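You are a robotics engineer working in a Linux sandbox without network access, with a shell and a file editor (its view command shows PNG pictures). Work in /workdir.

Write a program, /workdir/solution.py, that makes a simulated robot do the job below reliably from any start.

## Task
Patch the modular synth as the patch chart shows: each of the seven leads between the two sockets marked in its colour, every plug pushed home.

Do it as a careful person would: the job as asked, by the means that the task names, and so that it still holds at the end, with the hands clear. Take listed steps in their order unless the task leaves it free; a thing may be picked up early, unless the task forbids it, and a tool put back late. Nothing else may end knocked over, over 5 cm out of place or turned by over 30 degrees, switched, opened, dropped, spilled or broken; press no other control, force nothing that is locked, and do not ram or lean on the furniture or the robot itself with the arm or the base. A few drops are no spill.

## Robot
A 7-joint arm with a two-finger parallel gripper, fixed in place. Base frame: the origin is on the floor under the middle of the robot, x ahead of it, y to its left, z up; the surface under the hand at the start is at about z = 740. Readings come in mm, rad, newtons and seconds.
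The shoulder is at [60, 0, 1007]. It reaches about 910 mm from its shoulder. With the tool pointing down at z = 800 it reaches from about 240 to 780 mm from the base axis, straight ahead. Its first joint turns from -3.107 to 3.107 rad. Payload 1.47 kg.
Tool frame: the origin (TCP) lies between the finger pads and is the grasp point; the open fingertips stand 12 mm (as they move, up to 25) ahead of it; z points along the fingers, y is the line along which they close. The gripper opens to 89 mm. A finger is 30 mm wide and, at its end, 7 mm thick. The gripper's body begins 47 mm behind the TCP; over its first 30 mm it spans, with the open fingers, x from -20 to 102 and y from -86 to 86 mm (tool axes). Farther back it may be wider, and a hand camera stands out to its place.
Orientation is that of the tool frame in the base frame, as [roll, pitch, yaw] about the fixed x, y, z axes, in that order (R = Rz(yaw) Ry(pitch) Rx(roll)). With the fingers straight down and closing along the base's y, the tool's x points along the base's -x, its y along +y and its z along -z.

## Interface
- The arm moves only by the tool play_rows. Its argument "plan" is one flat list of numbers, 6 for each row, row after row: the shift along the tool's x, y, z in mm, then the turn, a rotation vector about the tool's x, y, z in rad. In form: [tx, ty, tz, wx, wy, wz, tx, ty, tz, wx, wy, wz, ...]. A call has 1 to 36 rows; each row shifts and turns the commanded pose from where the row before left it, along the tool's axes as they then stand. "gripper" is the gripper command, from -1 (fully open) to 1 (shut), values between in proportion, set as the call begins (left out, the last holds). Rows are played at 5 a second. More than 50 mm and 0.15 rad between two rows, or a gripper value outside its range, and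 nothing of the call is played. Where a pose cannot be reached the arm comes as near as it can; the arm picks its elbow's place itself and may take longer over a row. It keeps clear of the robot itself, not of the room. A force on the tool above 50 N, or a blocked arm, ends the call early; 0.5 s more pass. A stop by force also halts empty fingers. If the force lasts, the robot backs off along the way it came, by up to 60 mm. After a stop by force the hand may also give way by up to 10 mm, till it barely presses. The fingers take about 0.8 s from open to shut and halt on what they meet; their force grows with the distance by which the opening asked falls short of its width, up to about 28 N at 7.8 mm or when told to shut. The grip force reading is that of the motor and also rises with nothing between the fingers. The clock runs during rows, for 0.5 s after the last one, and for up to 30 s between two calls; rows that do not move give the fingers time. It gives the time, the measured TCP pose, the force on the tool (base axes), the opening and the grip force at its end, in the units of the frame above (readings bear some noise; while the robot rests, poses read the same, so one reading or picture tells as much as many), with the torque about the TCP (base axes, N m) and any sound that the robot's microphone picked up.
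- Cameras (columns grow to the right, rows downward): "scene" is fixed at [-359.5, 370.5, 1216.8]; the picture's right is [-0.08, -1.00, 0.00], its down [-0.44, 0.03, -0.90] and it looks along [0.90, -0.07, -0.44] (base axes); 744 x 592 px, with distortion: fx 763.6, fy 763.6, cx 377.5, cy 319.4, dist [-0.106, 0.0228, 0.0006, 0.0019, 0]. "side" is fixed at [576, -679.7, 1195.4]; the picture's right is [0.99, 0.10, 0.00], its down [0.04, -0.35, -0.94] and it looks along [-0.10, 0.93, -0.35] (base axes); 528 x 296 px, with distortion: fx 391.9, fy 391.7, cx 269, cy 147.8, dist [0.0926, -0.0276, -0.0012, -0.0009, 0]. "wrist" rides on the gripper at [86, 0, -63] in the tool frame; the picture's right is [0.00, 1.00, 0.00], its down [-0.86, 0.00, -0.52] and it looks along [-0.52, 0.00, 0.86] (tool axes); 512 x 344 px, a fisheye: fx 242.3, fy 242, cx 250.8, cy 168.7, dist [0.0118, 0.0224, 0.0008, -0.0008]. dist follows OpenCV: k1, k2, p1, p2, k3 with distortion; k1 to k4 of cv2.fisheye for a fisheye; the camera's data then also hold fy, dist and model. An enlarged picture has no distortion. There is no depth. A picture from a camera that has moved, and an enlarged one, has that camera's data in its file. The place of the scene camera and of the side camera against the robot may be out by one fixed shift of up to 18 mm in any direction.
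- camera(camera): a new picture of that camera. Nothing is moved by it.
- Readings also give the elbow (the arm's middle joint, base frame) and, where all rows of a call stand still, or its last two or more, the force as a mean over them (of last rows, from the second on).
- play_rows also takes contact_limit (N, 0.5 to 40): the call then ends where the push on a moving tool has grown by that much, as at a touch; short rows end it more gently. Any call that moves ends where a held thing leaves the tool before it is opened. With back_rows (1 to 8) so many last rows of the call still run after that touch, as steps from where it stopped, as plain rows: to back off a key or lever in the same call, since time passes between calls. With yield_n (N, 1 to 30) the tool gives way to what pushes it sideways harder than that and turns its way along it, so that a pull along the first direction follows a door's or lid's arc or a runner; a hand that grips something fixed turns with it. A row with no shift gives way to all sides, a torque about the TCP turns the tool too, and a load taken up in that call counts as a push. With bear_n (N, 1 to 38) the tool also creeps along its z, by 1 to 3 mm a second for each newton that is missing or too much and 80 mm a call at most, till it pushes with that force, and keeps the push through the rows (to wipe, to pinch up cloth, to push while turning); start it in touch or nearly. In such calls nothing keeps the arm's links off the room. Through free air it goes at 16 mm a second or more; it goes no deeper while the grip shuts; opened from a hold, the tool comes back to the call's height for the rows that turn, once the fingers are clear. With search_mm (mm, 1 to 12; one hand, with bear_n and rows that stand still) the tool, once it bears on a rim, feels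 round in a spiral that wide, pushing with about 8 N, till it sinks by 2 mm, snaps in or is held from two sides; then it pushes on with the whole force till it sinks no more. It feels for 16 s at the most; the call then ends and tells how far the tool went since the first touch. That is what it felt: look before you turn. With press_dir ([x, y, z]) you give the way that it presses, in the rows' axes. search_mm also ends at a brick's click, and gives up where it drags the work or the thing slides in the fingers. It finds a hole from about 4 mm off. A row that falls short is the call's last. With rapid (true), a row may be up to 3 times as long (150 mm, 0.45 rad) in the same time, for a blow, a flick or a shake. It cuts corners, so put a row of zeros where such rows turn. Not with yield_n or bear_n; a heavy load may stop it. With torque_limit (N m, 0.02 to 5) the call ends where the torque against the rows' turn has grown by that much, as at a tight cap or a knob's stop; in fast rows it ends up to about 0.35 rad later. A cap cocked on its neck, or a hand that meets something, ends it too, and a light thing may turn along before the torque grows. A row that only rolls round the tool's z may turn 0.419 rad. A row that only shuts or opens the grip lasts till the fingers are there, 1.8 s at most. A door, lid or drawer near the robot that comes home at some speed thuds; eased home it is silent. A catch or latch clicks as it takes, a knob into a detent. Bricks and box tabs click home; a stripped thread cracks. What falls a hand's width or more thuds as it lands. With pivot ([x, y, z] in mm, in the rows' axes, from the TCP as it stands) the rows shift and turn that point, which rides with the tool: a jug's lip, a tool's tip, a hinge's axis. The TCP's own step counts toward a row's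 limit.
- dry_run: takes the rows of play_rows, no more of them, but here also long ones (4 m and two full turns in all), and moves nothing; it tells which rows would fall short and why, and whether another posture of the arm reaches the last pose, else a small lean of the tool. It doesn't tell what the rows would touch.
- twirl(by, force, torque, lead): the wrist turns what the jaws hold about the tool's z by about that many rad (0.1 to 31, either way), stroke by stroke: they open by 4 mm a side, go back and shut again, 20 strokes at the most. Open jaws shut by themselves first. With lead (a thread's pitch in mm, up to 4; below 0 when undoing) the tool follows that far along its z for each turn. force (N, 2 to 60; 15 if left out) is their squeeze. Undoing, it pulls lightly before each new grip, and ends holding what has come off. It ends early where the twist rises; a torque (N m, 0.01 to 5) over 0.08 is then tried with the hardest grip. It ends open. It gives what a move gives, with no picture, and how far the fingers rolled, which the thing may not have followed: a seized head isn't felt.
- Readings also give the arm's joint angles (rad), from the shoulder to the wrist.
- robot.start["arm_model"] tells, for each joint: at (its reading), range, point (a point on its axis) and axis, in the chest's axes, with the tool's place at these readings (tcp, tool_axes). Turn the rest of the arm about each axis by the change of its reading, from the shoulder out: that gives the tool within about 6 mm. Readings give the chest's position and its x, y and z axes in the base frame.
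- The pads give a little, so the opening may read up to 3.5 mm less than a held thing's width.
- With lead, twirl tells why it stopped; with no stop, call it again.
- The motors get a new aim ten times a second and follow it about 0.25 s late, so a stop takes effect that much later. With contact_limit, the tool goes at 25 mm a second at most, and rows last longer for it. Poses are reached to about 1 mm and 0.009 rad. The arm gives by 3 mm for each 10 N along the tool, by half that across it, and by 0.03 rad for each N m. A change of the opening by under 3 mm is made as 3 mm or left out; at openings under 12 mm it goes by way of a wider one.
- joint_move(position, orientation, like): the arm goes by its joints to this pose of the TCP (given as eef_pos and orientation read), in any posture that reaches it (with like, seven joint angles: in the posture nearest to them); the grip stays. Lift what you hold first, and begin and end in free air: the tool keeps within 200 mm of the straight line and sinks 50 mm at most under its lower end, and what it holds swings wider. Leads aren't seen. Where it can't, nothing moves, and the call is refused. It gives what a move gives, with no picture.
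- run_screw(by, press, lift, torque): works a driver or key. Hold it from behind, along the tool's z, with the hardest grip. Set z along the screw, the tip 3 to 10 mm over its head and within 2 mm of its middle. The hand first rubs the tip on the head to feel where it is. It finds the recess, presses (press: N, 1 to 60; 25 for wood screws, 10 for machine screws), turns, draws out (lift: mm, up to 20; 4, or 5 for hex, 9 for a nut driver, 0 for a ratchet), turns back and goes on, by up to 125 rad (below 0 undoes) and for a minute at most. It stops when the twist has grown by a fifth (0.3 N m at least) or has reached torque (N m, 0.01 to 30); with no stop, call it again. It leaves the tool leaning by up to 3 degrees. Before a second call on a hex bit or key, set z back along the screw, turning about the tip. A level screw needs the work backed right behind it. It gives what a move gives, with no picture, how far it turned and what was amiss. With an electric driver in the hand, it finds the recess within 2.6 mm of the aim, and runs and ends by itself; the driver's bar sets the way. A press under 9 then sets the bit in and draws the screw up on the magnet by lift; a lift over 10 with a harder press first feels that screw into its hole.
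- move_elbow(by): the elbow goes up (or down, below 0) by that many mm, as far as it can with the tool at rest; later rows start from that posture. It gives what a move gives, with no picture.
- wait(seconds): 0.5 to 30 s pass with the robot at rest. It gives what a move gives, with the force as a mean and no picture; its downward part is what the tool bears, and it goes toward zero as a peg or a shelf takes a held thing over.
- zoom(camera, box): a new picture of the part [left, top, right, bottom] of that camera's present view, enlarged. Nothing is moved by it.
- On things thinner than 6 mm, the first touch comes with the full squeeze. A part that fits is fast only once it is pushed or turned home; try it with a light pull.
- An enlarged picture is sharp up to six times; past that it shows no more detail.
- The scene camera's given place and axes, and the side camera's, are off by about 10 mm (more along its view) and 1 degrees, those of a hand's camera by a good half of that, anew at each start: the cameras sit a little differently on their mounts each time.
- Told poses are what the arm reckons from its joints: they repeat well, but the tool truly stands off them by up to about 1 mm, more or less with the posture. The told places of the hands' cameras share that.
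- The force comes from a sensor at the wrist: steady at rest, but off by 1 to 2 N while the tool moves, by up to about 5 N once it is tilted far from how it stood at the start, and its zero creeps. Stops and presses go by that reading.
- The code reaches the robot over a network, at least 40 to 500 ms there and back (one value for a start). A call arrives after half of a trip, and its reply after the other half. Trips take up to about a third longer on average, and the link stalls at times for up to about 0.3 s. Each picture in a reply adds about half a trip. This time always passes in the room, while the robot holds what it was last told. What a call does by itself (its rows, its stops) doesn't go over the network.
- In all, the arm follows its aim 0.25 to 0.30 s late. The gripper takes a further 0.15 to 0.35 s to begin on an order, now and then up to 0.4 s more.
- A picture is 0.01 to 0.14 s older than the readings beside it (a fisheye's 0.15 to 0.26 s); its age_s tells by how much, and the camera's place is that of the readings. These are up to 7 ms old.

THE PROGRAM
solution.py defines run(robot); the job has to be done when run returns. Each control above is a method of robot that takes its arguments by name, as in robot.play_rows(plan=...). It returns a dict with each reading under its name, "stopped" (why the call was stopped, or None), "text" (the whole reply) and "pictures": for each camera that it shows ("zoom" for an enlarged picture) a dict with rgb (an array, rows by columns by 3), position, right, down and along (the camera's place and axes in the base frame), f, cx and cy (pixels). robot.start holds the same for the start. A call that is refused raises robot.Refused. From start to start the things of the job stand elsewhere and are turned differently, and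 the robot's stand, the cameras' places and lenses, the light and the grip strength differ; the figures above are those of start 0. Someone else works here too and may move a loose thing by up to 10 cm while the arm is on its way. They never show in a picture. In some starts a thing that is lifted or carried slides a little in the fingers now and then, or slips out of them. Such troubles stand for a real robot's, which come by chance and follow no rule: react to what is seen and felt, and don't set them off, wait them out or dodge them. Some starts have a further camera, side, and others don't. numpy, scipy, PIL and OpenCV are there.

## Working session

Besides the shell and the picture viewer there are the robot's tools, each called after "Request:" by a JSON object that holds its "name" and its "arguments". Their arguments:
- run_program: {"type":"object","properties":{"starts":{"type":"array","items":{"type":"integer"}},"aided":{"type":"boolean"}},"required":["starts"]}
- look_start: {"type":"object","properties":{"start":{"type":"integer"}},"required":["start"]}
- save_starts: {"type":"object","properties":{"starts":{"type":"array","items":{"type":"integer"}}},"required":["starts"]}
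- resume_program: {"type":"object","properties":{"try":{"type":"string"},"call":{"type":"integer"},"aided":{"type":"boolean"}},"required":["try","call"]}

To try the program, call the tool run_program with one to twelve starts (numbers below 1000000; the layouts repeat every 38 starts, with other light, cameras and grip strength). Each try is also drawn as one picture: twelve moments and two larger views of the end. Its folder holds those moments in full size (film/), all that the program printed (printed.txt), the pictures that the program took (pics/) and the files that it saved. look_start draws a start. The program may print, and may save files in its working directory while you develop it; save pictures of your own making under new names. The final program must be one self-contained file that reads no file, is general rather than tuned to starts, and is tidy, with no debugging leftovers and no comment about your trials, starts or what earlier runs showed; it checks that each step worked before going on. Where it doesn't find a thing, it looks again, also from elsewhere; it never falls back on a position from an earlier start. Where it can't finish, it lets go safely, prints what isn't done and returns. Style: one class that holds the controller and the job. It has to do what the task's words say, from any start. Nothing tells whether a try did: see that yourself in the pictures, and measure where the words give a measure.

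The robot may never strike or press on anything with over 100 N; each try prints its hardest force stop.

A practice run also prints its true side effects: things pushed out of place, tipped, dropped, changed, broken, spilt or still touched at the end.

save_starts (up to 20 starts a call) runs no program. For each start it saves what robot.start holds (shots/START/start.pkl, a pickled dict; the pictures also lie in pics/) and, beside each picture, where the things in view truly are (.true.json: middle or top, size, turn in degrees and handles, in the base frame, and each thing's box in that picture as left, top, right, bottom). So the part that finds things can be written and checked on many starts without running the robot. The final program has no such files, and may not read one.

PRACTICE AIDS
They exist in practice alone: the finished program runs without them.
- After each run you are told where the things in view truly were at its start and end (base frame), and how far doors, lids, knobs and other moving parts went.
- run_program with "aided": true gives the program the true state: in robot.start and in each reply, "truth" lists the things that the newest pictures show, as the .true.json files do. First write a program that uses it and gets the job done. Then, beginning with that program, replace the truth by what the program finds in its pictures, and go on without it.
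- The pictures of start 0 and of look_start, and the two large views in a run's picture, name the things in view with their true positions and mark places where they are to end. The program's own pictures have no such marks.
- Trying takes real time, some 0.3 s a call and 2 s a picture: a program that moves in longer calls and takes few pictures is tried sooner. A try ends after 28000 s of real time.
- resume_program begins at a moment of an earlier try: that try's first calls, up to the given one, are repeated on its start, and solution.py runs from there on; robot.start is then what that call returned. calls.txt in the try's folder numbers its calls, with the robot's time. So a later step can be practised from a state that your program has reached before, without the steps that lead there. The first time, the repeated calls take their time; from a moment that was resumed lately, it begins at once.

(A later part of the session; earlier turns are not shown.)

```bash
cd /workdir; ls; wc -l src/*.py; cat src/00_head.py src/10_geom.py src/15_arm.py
```

```text
dev
pics
runs
shots
solution.py
src
start0
    73 src/00_head.py
   155 src/10_geom.py
   128 src/15_arm.py
   166 src/20_synth.py
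    58 src/25_chart.py
   274 src/30_plugs.py
   151 src/40_room.py
   109 src/45_grips.py
   327 src/60_job.py
    91 src/62_find.py
   251 src/64_take.py
   214 src/66_plug.py
    59 src/68_main.py
  2056 total
"""Patch a modular synth as its patch chart shows.

A lying plug is taken by a corner of the finger pads with the hand leaning back over its cord,
so that it stands upright once the hand has swung a quarter turn.  It is set into its socket,
gripped anew and pushed until it snaps.  Lengths are in mm, angles in rad, forces in N.
"""
from contextlib import suppress
from dataclasses import dataclass, replace
from itertools import permutations, product

import cv2
import numpy as np
from scipy import ndimage, optimize
from scipy.spatial.transform import Rotation

UP = np.array([0.0, 0.0, 1.0])
TABLE = 740.0

# The synth, in its own frame: u along the rows, v toward the knobs, origin amid the sockets.
PANEL_HEIGHT = 53.0
PITCH = 35.0
ROW_V = (-19.5, 19.5)
LIGHT_COLUMNS = (0, 2, 3, 5, 6, 9)
PANEL_V = (-36.8, 91.7)
CASE_U, CASE_V = 188.0, (-43.0, 98.0)
KNOB_V = 72.5
SOCKETS = [(row, column) for row in range(2) for column in range(10)]

# The chart, in its own frame: amid the sockets of its drawing, x to the right, y up along it.
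CHART_SCALE, CHART_HEIGHT, CHART_LEAN = 1.114, 152.5, np.radians(30)
CHART_BOX = ((-216, -178, -12), (216, 134, 3))

# Colours of the leads and of what lies behind them, as shares of the light modules' colour.
COLOURS = {"red": (0.9, 0.24, 0.22), "yellow": (1.1, 0.93, 0.22), "purple": (0.63, 0.35, 0.85),
           "blue": (0.25, 0.42, 0.88), "green": (0.27, 0.69, 0.36), "orange": (1.12, 0.6, 0.22),
           "white": (1.15, 1.14, 1.12)}
WOOD, CHEEK, BLACK = (0.88, 0.72, 0.5), (0.5, 0.31, 0.19), (0.2, 0.2, 0.21)

# A plug, along its axis from the barrel's front shoulder.
PIN_LENGTH, PIN_RADIUS = 14.0, 1.7
BARREL_LENGTH, BARREL_RADIUS, CHAMFER = 24.0, 5.5, 0.6
PLUG_BACK = 36.0
PROFILE = (BARREL_LENGTH, 26.0, PLUG_BACK), (BARREL_RADIUS, 4.05, 2.8)

# How far under the top of a socket's nut a pin's tip meets the panel, and the socket's spring.
RIM_DEPTH, DETENT = 1.8, 8.5

# A lead: how high it is held to hang free, and how far apart its plugs' backs may be once one is in.
HANGING, TETHER = 345.0, 215.0

# Where a lead's second plug is landed (from the first one's socket, and v), and how far the hand is turned toward it.
LANDING, ASKEW = (90.0, -190.0), 0.45
DESCENT = (0, HANGING, 2), (0, 318, 1), (0.35, 285, 0), (0.6, 215, 0)

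# How far around a standing plug, and how high over the panel, its cord may loop.
LOOP_RADIUS, LOOP_HEIGHT = 85.0, 160.0

# The hand: the rear corner of the fingertips, and the point of their ends that pushes, in the tool frame.
CORNER, LEDGE = np.array([-15.0, 0.0, 25.5]), np.array([-15.0, 0.0, 16.0])
CAMERA, CAMERA_TILT, LINK_RADIUS = np.array([86.0, 0.0, -63.0]), -0.54, 52.0
GAP, NARROW, GRIP_DEPTH = 22.0, 18.0, 4.7

# The furthest that the hand leans at a socket, with the wrist still clear of the table.
FLATTEST = np.radians(79.5)

# How far the hand may be turned at a socket, from facing the synth squarely.
SIDES = np.radians(np.arange(-70, 71, 10))

# The mast on the robot's stand, from the shoulder; how near to its axis the upper arm may come; how far the elbow folds.
MAST, MAST_ROOM, FOLDED = np.array([-180.0, 150.0, 0.0]), 105.0, 3.08

# Beyond this far to the synth's side, things up to this height may stand; behind it is the wall.
WORK_U, WORK_V, UNKNOWN_HEIGHT = 400.0, 330.0, 170.0


# ---------------------------------------------------------------- geometry

def unit(v):
    v = np.asarray(v, float)
    return v / np.maximum(np.linalg.norm(v, axis=-1, keepdims=True), 1e-12)


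def turn(vector):
    """Rotation matrix of a rotation vector."""
    return cv2.Rodrigues(np.asarray(vector, float))[0]


def turn_between(a, b):
    """Rotation vector, in base axes, that takes orientation a to b."""
    return Rotation.from_matrix(b @ a.T).as_rotvec()


def axes(z, x):
    """Orientation with this z axis and its x axis nearest to x."""
    z = unit(z)
    x = unit(x - z * np.dot(x, z))
    return np.column_stack([x, np.cross(z, x), z])


def heading(angle):
    return np.array([np.cos(angle), np.sin(angle), 0.0])


def bearing_of(direction):
    return np.arctan2(direction[1], direction[0])


def wrapped(angle):
    return (angle + np.pi) % (2 * np.pi) - np.pi


def softened(errors):
    """Errors, in spreads, with the large ones made to count less."""
    return errors / (1 + (errors / 2) ** 2) ** 0.35


def stance(R):
    """An orientation of the hand as its swing from pointing down (x, y) and its camera's heading."""
    side = np.cross(-UP, R[:, 2])
    swing = unit(side) * np.arctan2(np.linalg.norm(side), -R[2, 2])
    return np.array([swing[0], swing[1], bearing_of(turn(-swing) @ R[:, 0])])


def from_stance(values):
    return turn([values[0], values[1], 0.0]) @ axes(-UP, heading(values[2]))


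def leaning(camera, lean):
    """Orientation with the camera at this heading and the fingers leaning that far toward it."""
    ahead = heading(camera)
    return axes(ahead * np.sin(lean) - UP * np.cos(lean), ahead)


@dataclass
class Frame:
    """A place and orientation in the base frame."""
    p: np.ndarray
    R: np.ndarray

    def out(self, local):
        return self.p + np.asarray(local, float) @ self.R.T

    def into(self, points):
        return (np.asarray(points, float) - self.p) @ self.R

    def shifted(self, by):
        return Frame(self.p + by, self.R)


def alike(a, b):
    """1 for equal poses, falling toward 0 as they differ."""
    return np.exp(-(np.linalg.norm(a.p - b.p) / 40) ** 2 - (np.linalg.norm(turn_between(a.R, b.R)) / 1.5) ** 2)


def stacked(frames):
    return np.array([frame.p for frame in frames]), np.array([frame.R for frame in frames])


def upright(x, y, z, yaw):
    return Frame(np.array([x, y, z], float), axes(UP, heading(yaw)))


def socket_place(socket):
    row, column = socket
    return np.array([(column - 4.5) * PITCH, ROW_V[row], 0.0])


@dataclass
class View:
    """A picture with its camera (axes: right, down, along) and its likeness to each lead's colour."""
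    rgb: np.ndarray
    frame: Frame
    focal: np.ndarray
    centre: np.ndarray
    dist: np.ndarray = None
    fisheye: bool = False
    likes: dict = None

    @classmethod
    def of(cls, picture):
        R = axes(picture["along"], np.asarray(picture["right"], float))
        return cls(np.asarray(picture["rgb"]), Frame(np.array(picture["position"], float), R),
                   np.array([picture["f"], picture.get("fy", picture["f"])]),
                   np.array([picture["cx"], picture["cy"]]), picture.get("dist"),
                   picture.get("model") == "fisheye")

    def project(self, points):
        """Pixels of points; those behind the camera land far outside the picture."""
        q = self.frame.into(points)
        ahead = q[..., 2:] > 1.0
        xy = q[..., :2] / np.where(ahead, q[..., 2:], 1.0)
        if self.dist is not None:
            k = self.dist
            r = np.maximum(np.linalg.norm(xy, axis=-1, keepdims=True), 1e-9)
            if self.fisheye:
                t = np.arctan(r)
                xy = xy * t * (1 + k[0] * t ** 2 + k[1] * t ** 4 + k[2] * t ** 6 + k[3] * t ** 8) / r
            else:
                xy = xy * (1 + k[0] * r ** 2 + k[1] * r ** 4)
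                ahead = ahead & (r < 1.2)
        return np.where(ahead, xy * self.focal + self.centre, -1e4)

    def rays(self, pixels):
        """Directions of the pixels of an enlarged picture."""
        xy = (np.asarray(pixels, float) - self.centre) / self.focal
        return unit(np.concatenate([xy, np.ones_like(xy[..., :1])], -1)) @ self.frame.R.T

    def at_height(self, pixels, height):
        """The points at this height that these pixels show."""
        rays = self.rays(pixels)
        return self.frame.p + rays * (height - self.frame.p[2]) / rays[..., 2:]

    def holds(self, pixels, margin=0):
        height, width = self.rgb.shape[:2]
        return ((pixels >= margin) & (pixels <= np.array([width, height]) - 1 - margin)).all(-1)

    def sample(self, points, image=None):
        """The picture's (or this image's) values at a 2-D array of points, and which are in view."""
        pixels = self.project(points).astype(np.float32)
        image = self.rgb.astype(np.float32) if image is None else image
        values = cv2.remap(image, pixels[..., 0], pixels[..., 1], cv2.INTER_LINEAR,
                           borderMode=cv2.BORDER_REPLICATE)
        return values, self.holds(pixels)


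def plane_grid(frame, us, vs):
    u, v = np.meshgrid(us, vs)
    return frame.out(np.stack([u, v, np.zeros_like(u)], -1))


# ---------------------------------------------------------------- the arm's kinematics

@dataclass
class Chain:
    """The joints of the arm; its methods take a stack of postures."""
    at: np.ndarray
    limits: np.ndarray
    points: np.ndarray
    spins: np.ndarray
    tool: Frame

    @classmethod
    def of(cls, start):
        model, chest = start["arm_model"], np.array(start["chest position"])
        x, _, z = np.array(model["tool_axes"])
        limits = np.array(model["range"], float)
        limits[3, 1] = min(limits[3, 1], FOLDED)
        return cls(np.array(model["at"]), limits, np.array(model["point"]) + chest,
                   unit(model["axis"]), Frame(np.array(model["tcp"]) + chest, axes(z, x)))

    def forward(self, q):
        """Place and orientation of the tool, and a point and the axis of each joint."""
        R, shift = np.tile(np.eye(3), (len(q), 1, 1)), np.zeros((len(q), 3))
        points, spins = [], []
        for point, spin, angle in zip(self.points, self.spins, (q - self.at).T):
            points.append(R @ point + shift)
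            spins.append(R @ spin)
            R = R @ Rotation.from_rotvec(angle[:, None] * spin).as_matrix()
            shift = points[-1] - R @ point
        return R @ self.tool.p + shift, R @ self.tool.R, np.stack(points, 1), np.stack(spins, 1)

    def poses(self, q):
        return [Frame(*pose) for pose in zip(*self.forward(q)[:2])] if len(q) else []

    def leeway(self, q):
        """How far each joint is from the nearer of its ends."""
        return np.minimum(q - self.limits[:, 0], self.limits[:, 1] - q)

    def from_mast(self, points, spins):
        """The upper arm's room to spare from the mast, and its slope with the joints."""
        shoulder, arm = points[:, 1], (points[:, 2] + points[:, 3]) / 2 - points[:, 1]
        share = np.clip(arm @ MAST / (1 + (arm[:, :2] ** 2).sum(1)), 0, 1)[:, None]
        off = (share * arm - MAST) * [1, 1, 0]
        slope = np.cross(spins, (shoulder + share * arm)[:, None] - points) @ unit(off)[..., None]
        return np.linalg.norm(off, axis=1) - MAST_ROOM, slope[..., 0] * (np.arange(7) < 3)

    def strain(self, q, joints=None):
        """How awkward postures are, near a joint's end or the mast or with the elbow swung out; slope and bend of it."""
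        margin = np.array([0.6, 0.4, 0.4, 0.4, 0.6, 0.4, 0.6])
        near = q - np.clip(q, self.limits[:, 0] + margin, self.limits[:, 1] - margin)
        over = q - np.clip(q, self.limits[:, 0] + 0.12, self.limits[:, 1] - 0.12)
        weight = np.array([0, 0.1, 0.15, 0, 0.1, 0, 0])
        room, slope = self.from_mast(*(joints or self.forward(q)[2:]))
        close = np.minimum(room / 20 - 1.5, 0)[:, None]
        slope = slope / 20 * (close < 0)
        bend = 4 * (near != 0) + 200 * (over != 0) + weight
        return ((4 * near ** 2 + 200 * over ** 2 + weight * q ** 2).sum(1) + close[:, 0] ** 2,
                4 * near + 200 * over + weight * q + close * slope,
                bend[:, None] * np.eye(7) + slope[:, None] * slope[..., None])

    def solve(self, p, R, q, steps=40):
        """Easy postures near q that put the tool at these poses, and whether they do."""
        for step in range(steps + 1):
            at, facing, points, spins = self.forward(q)
            error = np.hstack([(p - at) / 300,
                               Rotation.from_matrix(R @ facing.transpose(0, 2, 1)).as_rotvec()])
            if step == steps:
                return q, (np.linalg.norm(error, axis=1) < 0.004) & (self.leeway(q).min(1) > 0.06)
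            J = np.concatenate([np.cross(spins, at[:, None] - points) / 300, spins], 2)
            _, slope, bend = self.strain(q, (points, spins))
            damping = bend + (0.6 if step < steps - 2 else 6.0) * np.eye(7)
            dq = np.linalg.solve(2e4 * J @ J.transpose(0, 2, 1) + damping,
                                 2e4 * J @ error[..., None] - slope[..., None])[..., 0]
            q = q + dq / np.maximum(1, np.abs(dq).max(1, keepdims=True) / 0.4)

    def postures(self, poses, like=None, pull=0.0):
        """The easiest posture for each pose, drawn toward a given one, and its cost (infinite if out of reach)."""
        p, R = stacked(poses)
        bearing = np.arctan2(p[:, 1], p[:, 0] - self.points[0, 0])
        roll = wrapped(bearing - np.array([stance(r)[2] for r in R]))
        seeds = [] if like is None else [np.tile(like, (len(p), 1))]
        for last in (roll, roll - 2 * np.pi * np.sign(roll)):
            seeds.append(np.tile([0.0, 0.3, 0.0, 2.0, 0.0, 1.0, 0.0], (len(p), 1)))
            seeds[-1][:, 0], seeds[-1][:, 6] = bearing, np.clip(last, -2.8, 2.8)
            level = R[:, 2, 0] > 0.85
            seeds[-1][level, 1:] = [0.9, 0.0, 2.3, 0.0, -1.2, 0.0]
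        q, reached = self.solve(np.vstack([p] * len(seeds)), np.vstack([R] * len(seeds)), np.vstack(seeds))
        cost = self.strain(q)[0] + (0 if like is None else pull * np.linalg.norm(q - like, axis=1))
        cost = np.where(reached, cost, np.inf).reshape(len(seeds), -1)
        return q.reshape(len(seeds), -1, 7)[cost.argmin(0), np.arange(len(p))], cost.min(0)

    def trace(self, q, paths):
        """Tracks of postures, beginning with q, that follow paths of as many poses each; and whether they do."""
        tracks, follows = [q], True
        for poses in zip(*paths):
            q, reached = self.solve(*stacked(poses), q, 8)
            follows = follows & reached & (np.abs(q - tracks[-1]).max(1) < 0.7)
            tracks.append(q)
        return np.stack(tracks, 1), follows

    def sweep(self, first, last, height, radius):
        """Postures from one to another, with the tool this high over its lower end.

        It goes straight, or, given a radius, round the base and at least so far from it.
        """
        ends = self.forward(np.array([first, last]))[0]
        radii = np.hypot(ends[:, 0], ends[:, 1])
        tops = np.column_stack([ends[:, :2] * np.maximum(1, radius / radii)[:, None],
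                                np.maximum(ends[:, 2], ends[:, 2].min() + height)])
        corners = np.vstack([ends[0], tops, ends[1]])
        lengths = np.linalg.norm(np.diff(corners, axis=0), axis=1) + [1, 1 + 150 * np.abs(last - first).max(), 1]

        def between(*values):
            return np.interp(np.linspace(0, lengths.sum(), 49), np.r_[0, np.cumsum(lengths)], values)

        p = np.column_stack([between(*values) for values in corners.T])
        if radius:
            p[:, :2] = unit(p[:, :2]) * between(*np.hypot(corners[:, 0], corners[:, 1]))[:, None]
        q = first + np.outer(between(0, 0, 1, 1), last - first)
        for _ in range(10):
            at, _, points, spins = self.forward(q)
            J = np.cross(spins, at[:, None] - points)
            free = J * np.clip((self.leeway(q) - 0.08) / 0.2, 0.05, 1)[..., None]
            dq = (free @ np.linalg.solve(J.transpose(0, 2, 1) @ free + 3000 * np.eye(3), (p - at)[..., None]))[..., 0]
            q = np.clip(q + dq / np.maximum(1, np.abs(dq).max(1, keepdims=True) / 0.3), *(self.limits + [0.08, -0.08]).T)
        return np.vstack([first, q[1:-1], last])
```

```bash
cd /workdir; cat src/60_job.py
```

```text
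# ---------------------------------------------------------------- the controller and the job

class Failed(Exception):
    """A step did not work."""


class NoWay(Failed):
    """A move was not begun, for want of reach or room."""


class Patcher:
    def __init__(self, robot):
        self.robot = robot
        self.chain = Chain.of(robot.start)
        self.bias = np.zeros(3)
        self.held = None
        self.grip = None
        self.heard = ""
        self.note(robot.start)
        self.wrist = View.of(robot.start["pictures"]["wrist"])
        self.eye = Frame(self.tool.into(self.wrist.frame.p), self.tool.R.T @ self.wrist.frame.R)
        self.mount = np.zeros(6)
        self.room = None
        self.sightings = []
        self.grey = None
        self.patch = {}
        self.hints = {colour: [] for colour in COLOURS}
        self.litter = Litter()
        self.seated = set()
        self.random = np.random.default_rng(0)
        self.doubt = 0.0
        self.missed = []
        self.firsts = {}
        self.draws = 0
        self.barred = []

    # ------------------------------------------------------------ moving

    def note(self, reply):
        self.reply = reply
        self.tool = Frame(reply["eef_pos"] + self.bias,
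                          Rotation.from_euler("xyz", reply["orientation"]).as_matrix())
        self.joints = np.array(reply["joint angles"], float)
        self.force = np.array(reply["wrist_force"], float)
        self.opening = reply["gripper_width"]
        self.heard += reply.get("heard", "")
        if self.held and self.opening < 2:
            raise Failed("the plug slipped out of the fingers")

    def play(self, rows, opening=None, **options):
        """Play rows; returns why they were stopped, if they were."""
        if opening is not None and abs(opening - self.opening) > 1.5:
            options["gripper"] = float(np.clip(1 - opening / 44.5, -1, 1))
        for first in range(0, len(rows), 36):
            self.note(self.robot.play_rows(plan=np.ravel(rows[first:first + 36]).tolist(), **options))
            if self.reply["stopped"]:
                return self.reply["stopped"]
        return None

    def follow(self, poses, still=0, **options):
        """Go through poses, and by feel if the hand comes close to something on the way."""
        gaps = self.room.clearance([self.tool] + poses, self.opening, near=self.tool.p)
        if gaps.min() < min(2, gaps[0] - 3):
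            options.setdefault("contact_limit", 15)
        return self.play(rows_along(self.tool, poses) + [np.zeros(6)] * still, **options)

    def shift(self, by, **options):
        return self.follow(glide(self.tool, self.tool.shifted(by)), **options)

    def nudge(self, goal, tolerance):
        """Correct the tool's pose until it is within a tolerance of a goal close by."""
        for _ in range(3):
            if self.follow(glide(self.tool, goal), 2):
                raise Failed(self.reply["stopped"])
            off = np.linalg.norm(self.tool.out(CORNER) - goal.out(CORNER))
            if off < tolerance:
                break
        if off > tolerance + 3 or np.linalg.norm(turn_between(self.tool.R, goal.R)) > 0.05:
            raise Failed("the arm fell short of its pose")

    def feel(self, way, length, limit=3.0, step=1.0):
        """Go straight on in small steps; returns whether something was touched."""
        count = max(1, int(np.ceil(length / step)))
        return bool(self.play([np.r_[way @ self.tool.R * length / count, 0, 0, 0]] * count, contact_limit=limit))

    def spare(self, postures, opening, near=None):
        """The room to spare for hand and links in each of these postures."""
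        places, facings, points, spins = self.chain.forward(postures)
        return np.minimum(self.room.clearance([Frame(*pose) for pose in zip(places, facings)], opening,
                                              link_spheres(points, places), near),
                          self.chain.from_mast(points, spins)[0] + 18)

    def stops_along(self, track, opening, near, needs):
        """Few places on a track between which the joints can go straight, or None if it isn't clear.

        `needs` is the room wanted from solid things and from loops of cord; near the ends, less will do.
        """
        def gaps(postures):
            return np.column_stack([self.spare(postures, opening, near), self.room.from_loops(self.chain.poses(postures))])

        places, ends, stops = self.chain.forward(track)[0], gaps(track[[0, -1]]) - [3, 15], [0]
        if ends[1, 0] < min(needs[0], 0) - 3:
            return None
        while stops[-1] < len(track) - 1:
            for k in range(len(track) - 1, stops[-1], -3):
                line = np.linspace(track[stops[-1]], track[k], k - stops[-1] + 1)
                at = self.chain.forward(line)[0]
                off = np.linalg.norm(at[:, None] - places, axis=-1)
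                if off.min(1).max() > (25 if self.held else 80) or at[:, 2].min() < at[[0, -1], 2].min() - 25:
                    continue
                if (gaps(line) >= np.minimum((ends + 0.12 * off[:, [0, -1], None]).min(1), needs)).all():
                    stops.append(k)
                    break
            else:
                return None
        return stops[1:]

    def first_passable(self, routes):
        """The number of the first route (of as many poses each) along which the hand can go straight, or None."""
        paths = [[pose for leg in zip([self.tool] + route, route) for pose in glide(*leg, 10)] for route in routes]
        tracks, follows = self.chain.trace(np.tile(self.joints, (len(paths), 1)), paths)
        for k in np.flatnonzero(follows):
            spare = self.spare(tracks[k], self.opening, self.tool.p)
            if spare.min() > min(2, spare[0] - 1) and self.chain.strain(tracks[k])[0][3:].max() < 4:
                return k
        return None

    def drag(self, route, limit):
        """Take what is held along a route by feel, and back some way if its cord pulls this hard."""
        for pose in route:
            before = self.tool
            if self.follow(glide(before, pose), contact_limit=limit):
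                self.follow(glide(self.tool, before)[:3], contact_limit=limit)
                raise Failed("the lead is caught")

    def hop(self, pose, posture):
        """Go by the joints to a pose; returns whether the robot found a way."""
        try:
            self.note(self.robot.joint_move(position=(pose.p - self.bias).tolist(), like=posture.tolist(),
                                            orientation=Rotation.from_matrix(pose.R).as_euler("xyz").tolist()))
        except self.robot.Refused:
            return False
        if self.reply["stopped"]:
            raise Failed(self.reply["stopped"])
        return True

    def go_along(self, track, stops, goal):
        """Hop from stop to stop, in shorter hops where the robot finds no way; returns whether it got there."""
        poses, at = self.chain.poses(track[:-1]) + [goal], 0
        while stops:
            if not self.hop(poses[stops[0]], track[stops[0]]):
                if stops[0] - at > 3:
                    stops = [(at + stops[0]) // 2] + stops
                    continue
                if not self.held or np.abs(track[at:stops[0] + 1, 5]).min() < 0.5:
                    return False
                self.nudge(poses[stops[0]], 10)
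            at, *stops = stops
        return True

    def tracks_to(self, goal, tethered, like):
        """Tracks from here to a pose, the likeliest first."""
        like, pull = (self.joints, 0.4 if tethered else 0.08) if like is None else (like, 1.0)
        last, cost = self.chain.postures([goal], like, pull)
        if np.isfinite(cost[0]):
            for height, radius in product((0, 50, 100), (0, 1)) if tethered else product((0, 70, 150, 260), (0, 1, 470)):
                yield self.chain.sweep(self.joints, last[0], height, radius)
                if height == radius == 0:
                    tracks, follows = self.chain.trace(self.joints[None], [glide(self.tool, goal, 24)])
                    if follows[0] and self.chain.strain(tracks[0, -1:])[0] < cost + 0.5:
                        yield tracks[0]

    def travel(self, goal, opening=None, near=None, tethered=False, like=None):
        """Go through free air to a pose, in an easy posture or in one like a given one."""
        width, tried = max(self.opening, opening or 0), []
        for needs in ((18, 0), (8, 0), (8, -np.inf), (0, -np.inf)):
            for k, track in enumerate(self.tracks_to(goal, tethered, like)):
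                stops = None if k in tried else self.stops_along(track, width, near, needs)
                if stops and self.go_along(track, stops, goal):
                    if opening is not None and abs(opening - self.opening) > 1.5:
                        self.play([np.zeros(6)] * 4, opening)
                    return
                if stops:
                    tried.append(k)
                    break
        raise NoWay("there is no clear way")

    # ------------------------------------------------------------ looking

    def eye_pose(self, target, distance, R, slant=0.3):
        """The pose with this orientation whose camera sees the target, past the fingertips."""
        return Frame(target - R @ (self.eye.p + distance * np.array([-np.sin(slant), 0, np.cos(slant)])), R)

    def picture(self, target, radius):
        """An enlarged picture of what lies around a target; the tool's reading is tied to the camera's."""
        told = Frame(self.tool.out(self.eye.p), self.tool.R @ self.eye.R)
        camera = mounted(replace(self.wrist, frame=told), self.mount)
        size = np.array(camera.rgb.shape[1::-1])
        middle = np.clip(camera.project(target), 20, size - 20)
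        half = max(22.0, camera.focal[0] * np.arctan2(radius, np.linalg.norm(target - camera.frame.p)))
        reach = np.minimum([half, 0.7 * half], np.minimum(middle, size - middle))
        box = np.round(np.r_[middle - reach, middle + reach]).astype(int).tolist()
        view = View.of(self.robot.zoom(camera="wrist", box=box)["pictures"]["zoom"])
        R = view.frame.R @ self.eye.R.T
        self.tool = Frame(view.frame.p - R @ self.eye.p, R)
        self.bias = self.tool.p - self.reply["eef_pos"]
        view = mounted(view, self.mount)
        if self.grey is not None:
            view.likes = likenesses(view, self.grey)
        return view

    def view_from(self, pose, target, radius, opening=None):
        self.travel(pose, opening, near=target)
        self.play([np.zeros(6)])
        return self.picture(target, radius)

    def look_at(self, target, distance, radius, unlike=(), opening=None):
        """Look down on a place from an easy pose that is unlike those of some earlier views."""
        outward = np.cross(-UP, unit(target * [1, 1, 0]))[:2]
        poses = [self.eye_pose(target, distance, from_stance(np.r_[outward * lean, camera]))
                 for camera in stance(self.tool.R)[2] + np.radians(np.arange(0, 360, 30))
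                 for lean in (-0.2, 0.0, 0.25, 0.5)]
        postures, cost = self.chain.postures(poses)
        cost[self.spare(postures, max(self.opening, opening or 0), target) < 20] = np.inf
        cost += np.maximum(0, -self.room.from_loops(poses)) / 20
        for k, pose in enumerate(poses):
            eye = pose.out(self.eye.p)
            sight = unit(eye - target)
            cost[k] += (0.15 * np.abs(postures[k] - self.joints).max() + 2 * (1 - sight[2])
                        + 3 * self.room.hides(eye, target + UP * 8)
                        + sum(3 * max(0, 1 - np.linalg.norm(sight - unit(view.frame.p - target)) / 0.45)
                              for view in unlike))
        for k in np.argsort(cost)[:4]:
            if np.isfinite(cost[k]):
                try:
                    view = self.view_from(poses[k], target, radius, opening)
                except Failed:
                    continue
                self.litter.note(view, self.grey, self.room.synth)
                return view
        raise Failed("no pose to look from")

    # ------------------------------------------------------------ learning the scene

    def front_pose(self, target, distance, side, lean, slant):
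        """A pose that sees the target from in front of the synth, turned so far to the side."""
        camera = bearing_of(-self.room.synth.R[:, 1]) + np.radians(side)
        return self.eye_pose(target, distance, leaning(camera, np.radians(lean)), slant)

    def sight_synth(self, view, reach):
        """Add the sockets in a view to the sightings, and fit synth and camera to all of these."""
        guess = synth_near(view, self.room.synth, reach)[0]
        found = find_sockets(view, guess, 10)
        if len(found) < 6:
            return False
        sightings = self.sightings + [(unmounted(view, self.mount), found)]
        synth, mount, misfit = fit_synth(sightings, self.room.synth if self.sightings else guess)
        if misfit > 0.12:
            return False
        self.sightings, self.room.synth, self.mount = sightings, synth, mount
        return True

    def find_synth(self):
        """Find the synth in the pictures at hand, then by looking around, and fit it coarsely."""
        pictures = self.robot.start["pictures"]
        views = [View.of(pictures[name]) for name in ("scene", "wrist")]
        for bearing in (None, 0.0, 0.8, -0.8):
            if bearing is not None:
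                self.travel(Frame(450 * heading(bearing) + UP * (TABLE + 380), leaning(bearing + 1.5, 0)))
                views = [View.of(self.robot.camera(camera=name)["pictures"][name]) for name in ("scene", "wrist")]
            for guess in synth_candidates(views, 2):
                self.room = Room(guess, chart_frame(guess, 0, 215, 0), self.chain.points[0])
                try:
                    view = self.view_from(self.front_pose(guess.p, 340, 60, -5, 0.3), guess.p, 240)
                except Failed:
                    continue
                self.sightings = []
                if self.sight_synth(view, 60):
                    self.grey = light_grey(view, self.room.synth)
                    return
        raise Failed("the synth was not found")

    def check_synth(self):
        """Look whether the synth has been shifted, and keep up with it; returns the sockets that are seen bare."""
        synth = self.room.synth
        view = self.look_at(synth.p, 300, 220)
        for guess in (synth, synth_near(view, synth, 110)[0]):
            found = find_sockets(view, guess, 10)
            if len(found) >= 4:
                places = np.array([socket_place(socket) for socket in found])
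                seen = view.at_height(list(found.values()), synth.p[2])
                moved, misfit = laid_over(places, seen, guess)
                if misfit < 0.7:
                    if np.linalg.norm(moved.out(places) - synth.out(places), axis=1).max() > 2:
                        self.room.synth = moved
                    return set(found)
        return set()

    def read_patch(self):
        """Find the chart and read which two sockets each colour joins."""
        self.room.chart = chart_frame(self.room.synth, 0, 215, 0)
        for side, distance in ((15, 420), (0, 400), (-20, 380), (25, 380)):
            target = self.room.chart.p
            try:
                view = self.view_from(self.front_pose(target, distance, side, -42, 0.42), target, 310)
            except Failed:
                continue
            chart, fit = find_chart(view, self.room.synth)
            if fit > 0.55:
                self.room.chart = chart
                marked = read_chart(view, chart)
                if fit > 0.75 and len(marked) == len(COLOURS) and all(len(pair) == 2 for pair in marked.values()):
                    return marked
        raise Failed("the chart could not be read")

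    def calibrate(self):
        """Look at the sockets from above and from poses like those of the work, to learn how the camera sits."""
        for u, distance, side, lean in ((40, 230, 90, 25), (-40, 230, -90, 25), (-90, 170, -30, -30),
                                        (0, 190, 25, -35), (90, 170, 35, -30)):
            target = self.room.synth.out([u, 0, 0])
            with suppress(NoWay):
                view = self.view_from(self.front_pose(target, distance, side, lean, 0.42), target, 0.62 * distance)
                self.sight_synth(view, 30 if len(self.sightings) < 3 else 8)
        if len(self.sightings) < 4:
            raise Failed("the sockets could not be measured")
```

```bash
cd /workdir; cat src/62_find.py src/64_take.py
```

```text
    # ------------------------------------------------------------ finding loose plugs

    def anchor(self, colour):
        """The back of the lead's plug that is in a socket already, or None."""
        for socket in self.patch[colour]:
            if socket in self.room.plugs:
                return self.room.synth.out(socket_place(socket) + UP * PLUG_BACK)
        return None

    def is_free(self, colour):
        return self.anchor(colour) is None

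    def trapped(self, colour, plug):
        """1 or -1 if the cord near a free lead's plug seems to run under the case's right or left corner, else 0."""
        synth, places = self.room.synth, self.litter.places(colour)
        gaps = from_case(synth, places)
        close = (gaps > 0) & (gaps < 10 + 6 * min(self.doubt, 1)) & (np.linalg.norm(places - plug.middle, axis=1) < 190)
        u, v, _ = synth.into(places[close]).T
        sides = np.sign(u[(np.abs(u) > CASE_U - 70) & (v < 30)])
        return int(np.sign(sides.sum())) if self.is_free(colour) and len(sides) >= 2 and self.draws <= self.doubt else 0

    def likely_place(self, colour):
        """Where a plug that was not found is likeliest to be."""
        if self.is_free(colour):
            places = self.litter.places(colour)
            return np.median(places, 0) if len(places) else self.room.synth.p
        return self.anchor(colour) - 100 * self.room.synth.R[:, 1] - 60 * UP

    def is_loose(self, colour, plug):
        """Whether a loose plug of this lead could be there."""
        u, v, _ = self.room.synth.into(plug.middle)
        anchor = self.anchor(colour)
        if anchor is not None and not 14 < np.linalg.norm((plug.middle - anchor)[:2]) < 380:
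            return False
        return abs(u) < 480 and abs(v) < 330 and self.room.distance(plug.middle[None], plug.middle)[0] > -2

    def survey(self, places=((-290, -10), (0, -150), (290, -10)), distance=400):
        """Look over the table and note where each lead's plugs seem to be."""
        seen = {colour: [] for colour in COLOURS}
        for u, v in places:
            try:
                view = self.look_at(self.room.synth.out([u, v, -PANEL_HEIGHT]), distance, 0.72 * distance, opening=GAP)
            except Failed:
                continue
            for colour in COLOURS:
                for level in (TABLE, TABLE + PANEL_HEIGHT):
                    for score, plug in guess_plugs([view], colour, [level + BARREL_RADIUS], [0.0], 6):
                        hidden = self.room.hides(view.frame.p, plug.middle)
                        on_top = self.room.distance(plug.middle[None] - UP * 20, plug.middle)[0] < 10
                        if score > 0.4 and self.is_loose(colour, plug) and not hidden and (level == TABLE or on_top):
                            seen[colour].append((score - 0.2 * (level > TABLE), plug.middle))
        for colour, spots in seen.items():
            self.hints[colour] = []
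            for _, place in sorted(spots, key=lambda spot: -spot[0]):
                if all(np.linalg.norm(place - other) > 70 for other in self.hints[colour]):
                    self.hints[colour].append(place)

    def plugs_near(self, colour, target):
        """The lead's loose plugs around a place, each with the two views that show it."""
        views = [self.look_at(target, 290, 150, opening=GAP)]
        for _ in range(2):
            views.append(self.look_at(target, 270, 140, views, GAP))
            found = []
            for pair in ([views[-1], earlier] for earlier in views[:-1]):
                for score, plug in guess_plugs(pair, colour, TABLE + np.arange(5.5, 90, 7),
                                               np.radians([-75, -50, -25, 0, 25]), 6):
                    if score > 0.45 and self.is_loose(colour, plug):
                        plug, share = fit_plug(pair, colour, plug)
                        if plug.bottom < TABLE + 3:
                            plug, share = fit_plug(pair, colour, plug, resting(plug), (2.0, 1.5, 0.9))
                        if share > 0.6 and score + share > 1.35 and self.is_loose(colour, plug):
                            found.append((plug, pair))
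            if found:
                return found
        return []

    def locate(self, colour):
        """Look for the lead's loose plugs where they were last, then all over the table."""
        for places in (None, ((0, -120), (-290, -10), (290, -10)), ((-170, 30), (170, 30), (-250, -170), (250, -170))):
            if places:
                self.survey(places)
            for target in self.hints[colour][:3]:
                try:
                    found = self.plugs_near(colour, target)
                except Failed:
                    continue
                if found:
                    self.hints[colour] = [found[0][0].middle]
                    return found
        return []

    # ------------------------------------------------------------ taking a plug

    def awkwardness(self, poses, opening, near=None):
        """The strain of the easiest posture at each pose; infinite where there is no room."""
        cost = np.full(len(poses), np.inf)
        free = np.flatnonzero(self.room.clearance(poses, opening, near=near) > 1) if poses else []
        if len(free):
            postures, strain = self.chain.postures([poses[k] for k in free])
            cost[free] = np.where(self.spare(postures, opening, near) > 1, strain, np.inf)
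        return cost

    def best_grips(self, colour, found):
        """The plugs found, with the grips on them that have room and are unlike those that missed, best first."""
        options = []
        for plug, views in found:
            grips, later = grips_on(plug), 0.0
            if self.trapped(colour, plug):
                grips = [(cost - 1 + 2 * np.cos(grip.angle) ** 2, grip) for cost, grip in grips if not grip.for_plugging]
                later = min(2.0, from_case(self.room.synth, plug.middle) / 40)
            elif self.is_free(colour):
                later = min(3.5, self.firsts[self.litter.bend(colour, plug)][0] - min(self.firsts.values())[0])
            poses = [grip.on(plug) for _, grip in grips]
            strains = np.maximum(self.awkwardness(poses, GAP, plug.behind(60)),
                                 self.awkwardness([grip.before(plug) for _, grip in grips], GAP, plug.behind(60)))
            for (cost, grip), pose, strain in zip(grips, poses, strains):
                if strain < 3:
                    cost += strain + later + 3 * underfoot(views, pose) + 0.3 * (not plug.on_table)
                    cost += sum(2.2 * alike(pose, missed) for missed in self.missed)
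                    options.append((cost + min(self.doubt, 1) * self.random.random(), plug, grip))
        return [option[1:] for option in sorted(options, key=lambda option: option[0]) if option[0] < 7]

    def close_on(self, colour, plug, pose, grip):
        """Close the fingers on a plug; one that is off the table and caught by its neck can at least be laid down."""
        self.play([np.zeros(6)] * 2, opening=0)
        if not (8.5 if plug.on_table else 5) < self.opening < 12:
            raise Failed(f"the fingers did not close on the {colour} plug's barrel")
        self.grip = grip if self.opening > 8.5 else replace(grip, along=grip.along + 5)
        plug = plug.into(pose)
        self.held = Plug(plug.p * [1, 0, 1], unit(plug.a * [1, 0, 1]))

    def draw_near(self, options):
        """Go to before the first of some plugs and grips that there is a way to, and return these."""
        for plug, grip in options[:8]:
            with suppress(NoWay):
                self.travel(grip.before(plug), GAP, near=plug.behind(60))
                return plug, grip
        raise NoWay("there is no way to the plug")

    def seen_anew(self, colour, plug, spread):
        """A plug that the hand is near to, as it is seen now, or None; it may have moved by about a spread."""
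        view = self.picture(plug.middle, 42)
        prior = near_to(plug, view.frame.p, spread, 0.04 * spread)
        seen, share = fit_plug([view], colour, plug, prior, (5.0, 2.5, 1.2))
        if share < 0.45 or np.linalg.norm(seen.middle - plug.middle) > 7 * spread:
            return None
        return seen if seen.on_table == plug.on_table else Plug(seen.p * [1, 1, 0] + plug.p * UP, plug.a)

    def grasp(self, colour, plug, grip):
        """Close in on a plug, following it if it gives way; feel for what it lies on, and close the fingers on it."""
        self.play([np.zeros(6)])
        seen = self.seen_anew(colour, plug, 1.0)
        if not seen and not self.doubt:
            raise Failed(f"the {colour} plug is not seen where it was")
        for _ in range(3):
            plug = seen or plug
            pose, down = grip.on(plug), -UP if plug.on_table else grip.down(plug)
            if self.room.clearance([pose], GAP, near=plug.behind(60))[0] < -2:
                raise Failed(f"there is no room at the {colour} plug")
            self.nudge(pose.shifted(-16 * down), 1.5)
            self.shift(pose.p - 6 * down - self.tool.p, still=1)
            seen = self.seen_anew(colour, plug, 2.0)
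            if not seen or np.linalg.norm(seen.behind(20) - plug.behind(20)) < 4.5:
                break
        touched = self.feel(down, 9 if plug.on_table else 6, step=1.2)
        if (pose.p - self.tool.p) @ down > 3.2:
            raise Failed(f"the fingers met something beside the {colour} plug")
        if touched:
            self.shift(-0.7 * down)
        self.close_on(colour, plug, pose, grip)

    def release(self):
        """Open the fingers and draw them back."""
        self.play([np.zeros(6)] * 3, opening=GAP)
        self.held = None
        self.follow(glide(self.tool, self.tool.shifted(UP * 16))
                    + glide(self.tool.shifted(UP * 16), self.tool.shifted(UP * 40 - 30 * self.tool.R[:, 2])))

    def holding_at(self, place, R):
        return Frame(place - R @ self.held.middle, R)

    def lift(self):
        self.drag([self.tool.shifted(UP * 30 - 25 * self.tool.R[:, 2])], 10)

    def hoist(self):
        """Lift the whole lead by the held plug, and take it around the synth to its front."""
        synth, edge, R = self.room.synth, self.room.edge, leaning(stance(self.tool.R)[2], 0)
        above = self.tool.out(self.held.middle) * [1, 1, 0]
        above = above + edge.R[:, 1] * max(0, 90 - edge.into(above)[1])
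        above = above * np.clip(np.linalg.norm(above), 290, 620) / np.linalg.norm(above) + UP * (TABLE + HANGING)
        self.travel(self.holding_at(above, R), near=self.tool.p)
        u, v, w = synth.into(above)
        if v > -90 and abs(u) > 150:
            with suppress(NoWay):
                self.travel(self.holding_at(synth.out([np.sign(u) * max(abs(u), 250), -130, w]), R))

    def lay_out(self, landing, goal, R):
        """Let the other plug of a free lead come down at a landing, and draw the held one on toward a goal."""
        self.hoist()
        for share, height, pause in DESCENT:
            place = (landing + share * (goal - landing)) * [1, 1, 0] + UP * (TABLE + height)
            with suppress(NoWay):
                self.travel(self.holding_at(place, R), tethered=share > 0)
            if pause:
                self.note(self.robot.wait(seconds=pause))

    def draw_out(self, colour, side):
        """Draw the held plug slantwise away from a corner of the case, till its cord is out from under it."""
        synth, plug = self.room.synth, self.held.out_of(self.tool)
        corner, way = synth.out([side * CASE_U, CASE_V[0], -PANEL_HEIGHT]), synth.R @ [0.6 * side, -0.8, 0]
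        slack = max(75, np.linalg.norm(plug.middle - corner) - 40)
        routes = []
        for share in (1, 0.7, 0.4, 0):
            R = turn(UP * share * wrapped(bearing_of(way) - bearing_of(plug.a))) @ self.tool.R
            routes.append([self.tool.shifted(UP * 12 - 15 * synth.R[:, 1])]
                          + [self.holding_at(corner + length * way + UP * height, R)
                             for length, height in ((slack, 40), (slack + 120, 60))])
        self.draws += 1
        self.litter.maps[colour][:] = False
        self.drag(routes[self.first_passable(routes) or 0], 16)

    def handy_spots(self, colour):
        """Ways for the held plug to lie, not far off, in which it can be taken for plugging; best first."""
        synth, anchor, now = self.room.synth, self.anchor(colour), self.held.out_of(self.tool)
        u, v, angle = (ticks.ravel() for ticks in np.meshgrid(
            np.arange(-340, 341, 20), np.arange(-240, 81, 20), np.radians(np.arange(0, 360, 20))))
        p, a = synth.out(np.column_stack([u, v, 0 * u + BARREL_RADIUS - PANEL_HEIGHT])), way_of(angle, 0 * u)

        def around(alongs, acrosses):
            along, across = (ticks.reshape(-1, 1, 1) for ticks in np.meshgrid(alongs, acrosses))
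            return p - along * a + across * np.cross(UP, a)

        radii = np.hypot(p[:, 0], p[:, 1])
        costs = (12 * self.litter.at(around(np.arange(-10, 45, 6), np.arange(-21, 22, 6)), colour).mean(0)
                 + np.maximum(0, 45 - self.room.on_table(around([-10, 40], [0])).min(0)) / 8
                 + np.abs(radii - np.clip(radii, 330, 640)) / 30
                 + np.linalg.norm((p - now.p)[:, :2], axis=1) / 200 + self.doubt * self.random.random(len(p)))
        if anchor is None:
            costs += 1 - a @ now.a + np.maximum(0, 10 - self.room.on_table(around([90, 150], [-40, 40])).min(0)) / 15
        else:
            cord = p - PLUG_BACK * a - anchor
            length = np.linalg.norm(cord, axis=1)
            costs += np.abs(length - TETHER + 20) / 40 + 9 * (length > TETHER) + 1 - (unit(cord) * a).sum(1)
        best = np.concatenate([np.argsort(costs + 99 * (angle != each))[:16] for each in np.unique(angle)])
        spots = [Plug(p[k], a[k]) for k in best]
        laying, taking = (self.awkwardness([grip.on(spot) for spot in spots], GAP + 12)
                          for grip in (self.grip.steep, PLUGGING[0]))
        costs = costs[best] + laying + np.minimum(6, taking)
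        if not np.isfinite(costs).any():
            raise NoWay(f"there is no room to lay the {colour} plug down")
        return [spots[k] for k in np.argsort(costs) if np.isfinite(costs[k])]

    def lay_down(self, colour):
        """Set the held plug down on a handy spot; in a firm grip it goes there by feel, if it can."""
        height = 45 if self.is_free(colour) else 90
        self.drag([self.tool.shifted(UP * max(0, TABLE + height + 35 - self.tool.p[2]))], 10)
        spots = self.handy_spots(colour)
        poses = [self.grip.steep.on(spot) for spot in spots]
        poses = [pose.shifted(UP * max(0, TABLE - self.held.out_of(pose).bottom)) for pose in poses]
        routes = [[pose.shifted(UP * height), pose.shifted(UP * 25)] for pose in poses]
        choice = None if self.grip.for_plugging else self.first_passable(routes)
        if choice is None:
            choice = 0
            for pose in routes[0]:
                self.travel(pose, near=self.tool.p, tethered=True)
        else:
            self.drag(routes[choice], 10)
        self.hints[colour] = [spots[choice].middle]
        self.drag([poses[choice].shifted(UP * 6)], 10)
        self.feel(-UP, 9, step=1.5)

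    def tug(self, colour, target):
        """Take a lead by its cord, near a plug that the fingers cannot get at, and draw it out before the synth."""
        synth, anchor, views = self.room.synth, self.anchor(colour), []
        for _ in range(3):
            views.append(self.look_at(target, 300, 170, views, GAP))
        options = []
        for point, way in zip(*cord_points(views, colour)):
            tips = point * [1, 1, 0] + UP * max(point[2] - 8, TABLE + 1)
            for camera, roll in product(bearing_of(way) + np.array([0, np.pi]), (0, -0.25, 0.25)):
                R = turn(heading(camera) * roll) @ leaning(camera, 0)
                pose = Frame(tips - R[:, 2] * CORNER[2], R)
                cost = np.linalg.norm(point - target) / 60 + 2 * abs(roll) + self.doubt * self.random.random()
                if anchor is None or np.linalg.norm(point - anchor) > 70:
                    options.append((cost, point, pose.shifted(UP * max(0, TABLE + 1 - lowest_corner(pose)))))
        costs = [cost for cost, _, _ in options] + self.awkwardness([pose for _, _, pose in options], GAP + 8, target)
        if not np.isfinite(costs).any():
            raise Failed(f"the {colour} lead cannot be reached")
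        _, point, pose = options[costs.argmin()]
        self.travel(pose.shifted(-70 * pose.R[:, 2]), GAP, near=point)
        self.nudge(pose.shifted(-12 * pose.R[:, 2]), 2.0)
        self.feel(pose.R[:, 2], 13, step=1.5)
        self.play([np.zeros(6)] * 2, opening=0)
        local = synth.into(point)
        if anchor is None:
            goal = [np.clip(local[0], -200, 200), -170]
            self.travel(self.tool.shifted(UP * 240), near=point)
            self.travel(self.tool.shifted(synth.out([*goal, 0]) - synth.out([*local[:2], 0])), tethered=True)
        else:
            root = synth.into(anchor)[:2]
            span = np.clip(np.linalg.norm(local[:2] - root), 150, 200)
            goal = root + span * unit(unit(local[:2] - root) + [0, -2.0])
            self.shift(UP * max(15, 45 - local[2]), contact_limit=4)
            self.shift(synth.out([*goal, 0]) - synth.out([*local[:2], 0]), contact_limit=4)
        if synth.into(self.tool.p)[1] < CASE_V[0] - 55:
            self.shift(UP * (TABLE + 18 - lowest_corner(self.tool)), contact_limit=4)
        self.hints[colour] = [self.tool.p * [1, 1, 0] + UP * TABLE]
        self.release()

    def take(self, colour):
        """Get a plug of this lead into the grip for plugging."""
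        for _ in range(4):
            found = self.locate(colour)
            options = self.best_grips(colour, found)
            if not options:
                self.tug(colour, found[0][0].back if found else self.likely_place(colour))
                continue
            plug, grip = self.draw_near(options)
            self.missed.append(grip.on(plug))
            self.grasp(colour, plug, grip)
            self.missed.pop()
            if self.grip.for_plugging:
                return
            side = self.trapped(colour, plug)
            if side:
                self.draw_out(colour, side)
            else:
                self.lift()
            self.lay_down(colour)
            self.release()
            if side:
                self.check_synth()
        raise Failed(f"the {colour} plug could not be taken")

    def check_held(self, spreads):
        """See how the held plug sits in the fingers now; returns whether it was seen."""
        guess = self.held.out_of(self.tool)
        plug, plain = fit_rims(self.picture(guess.behind(8), 22), guess, spreads)
        if plain > 0.5:
            self.held = plug.into(self.tool)
        return plain > 0.5
```

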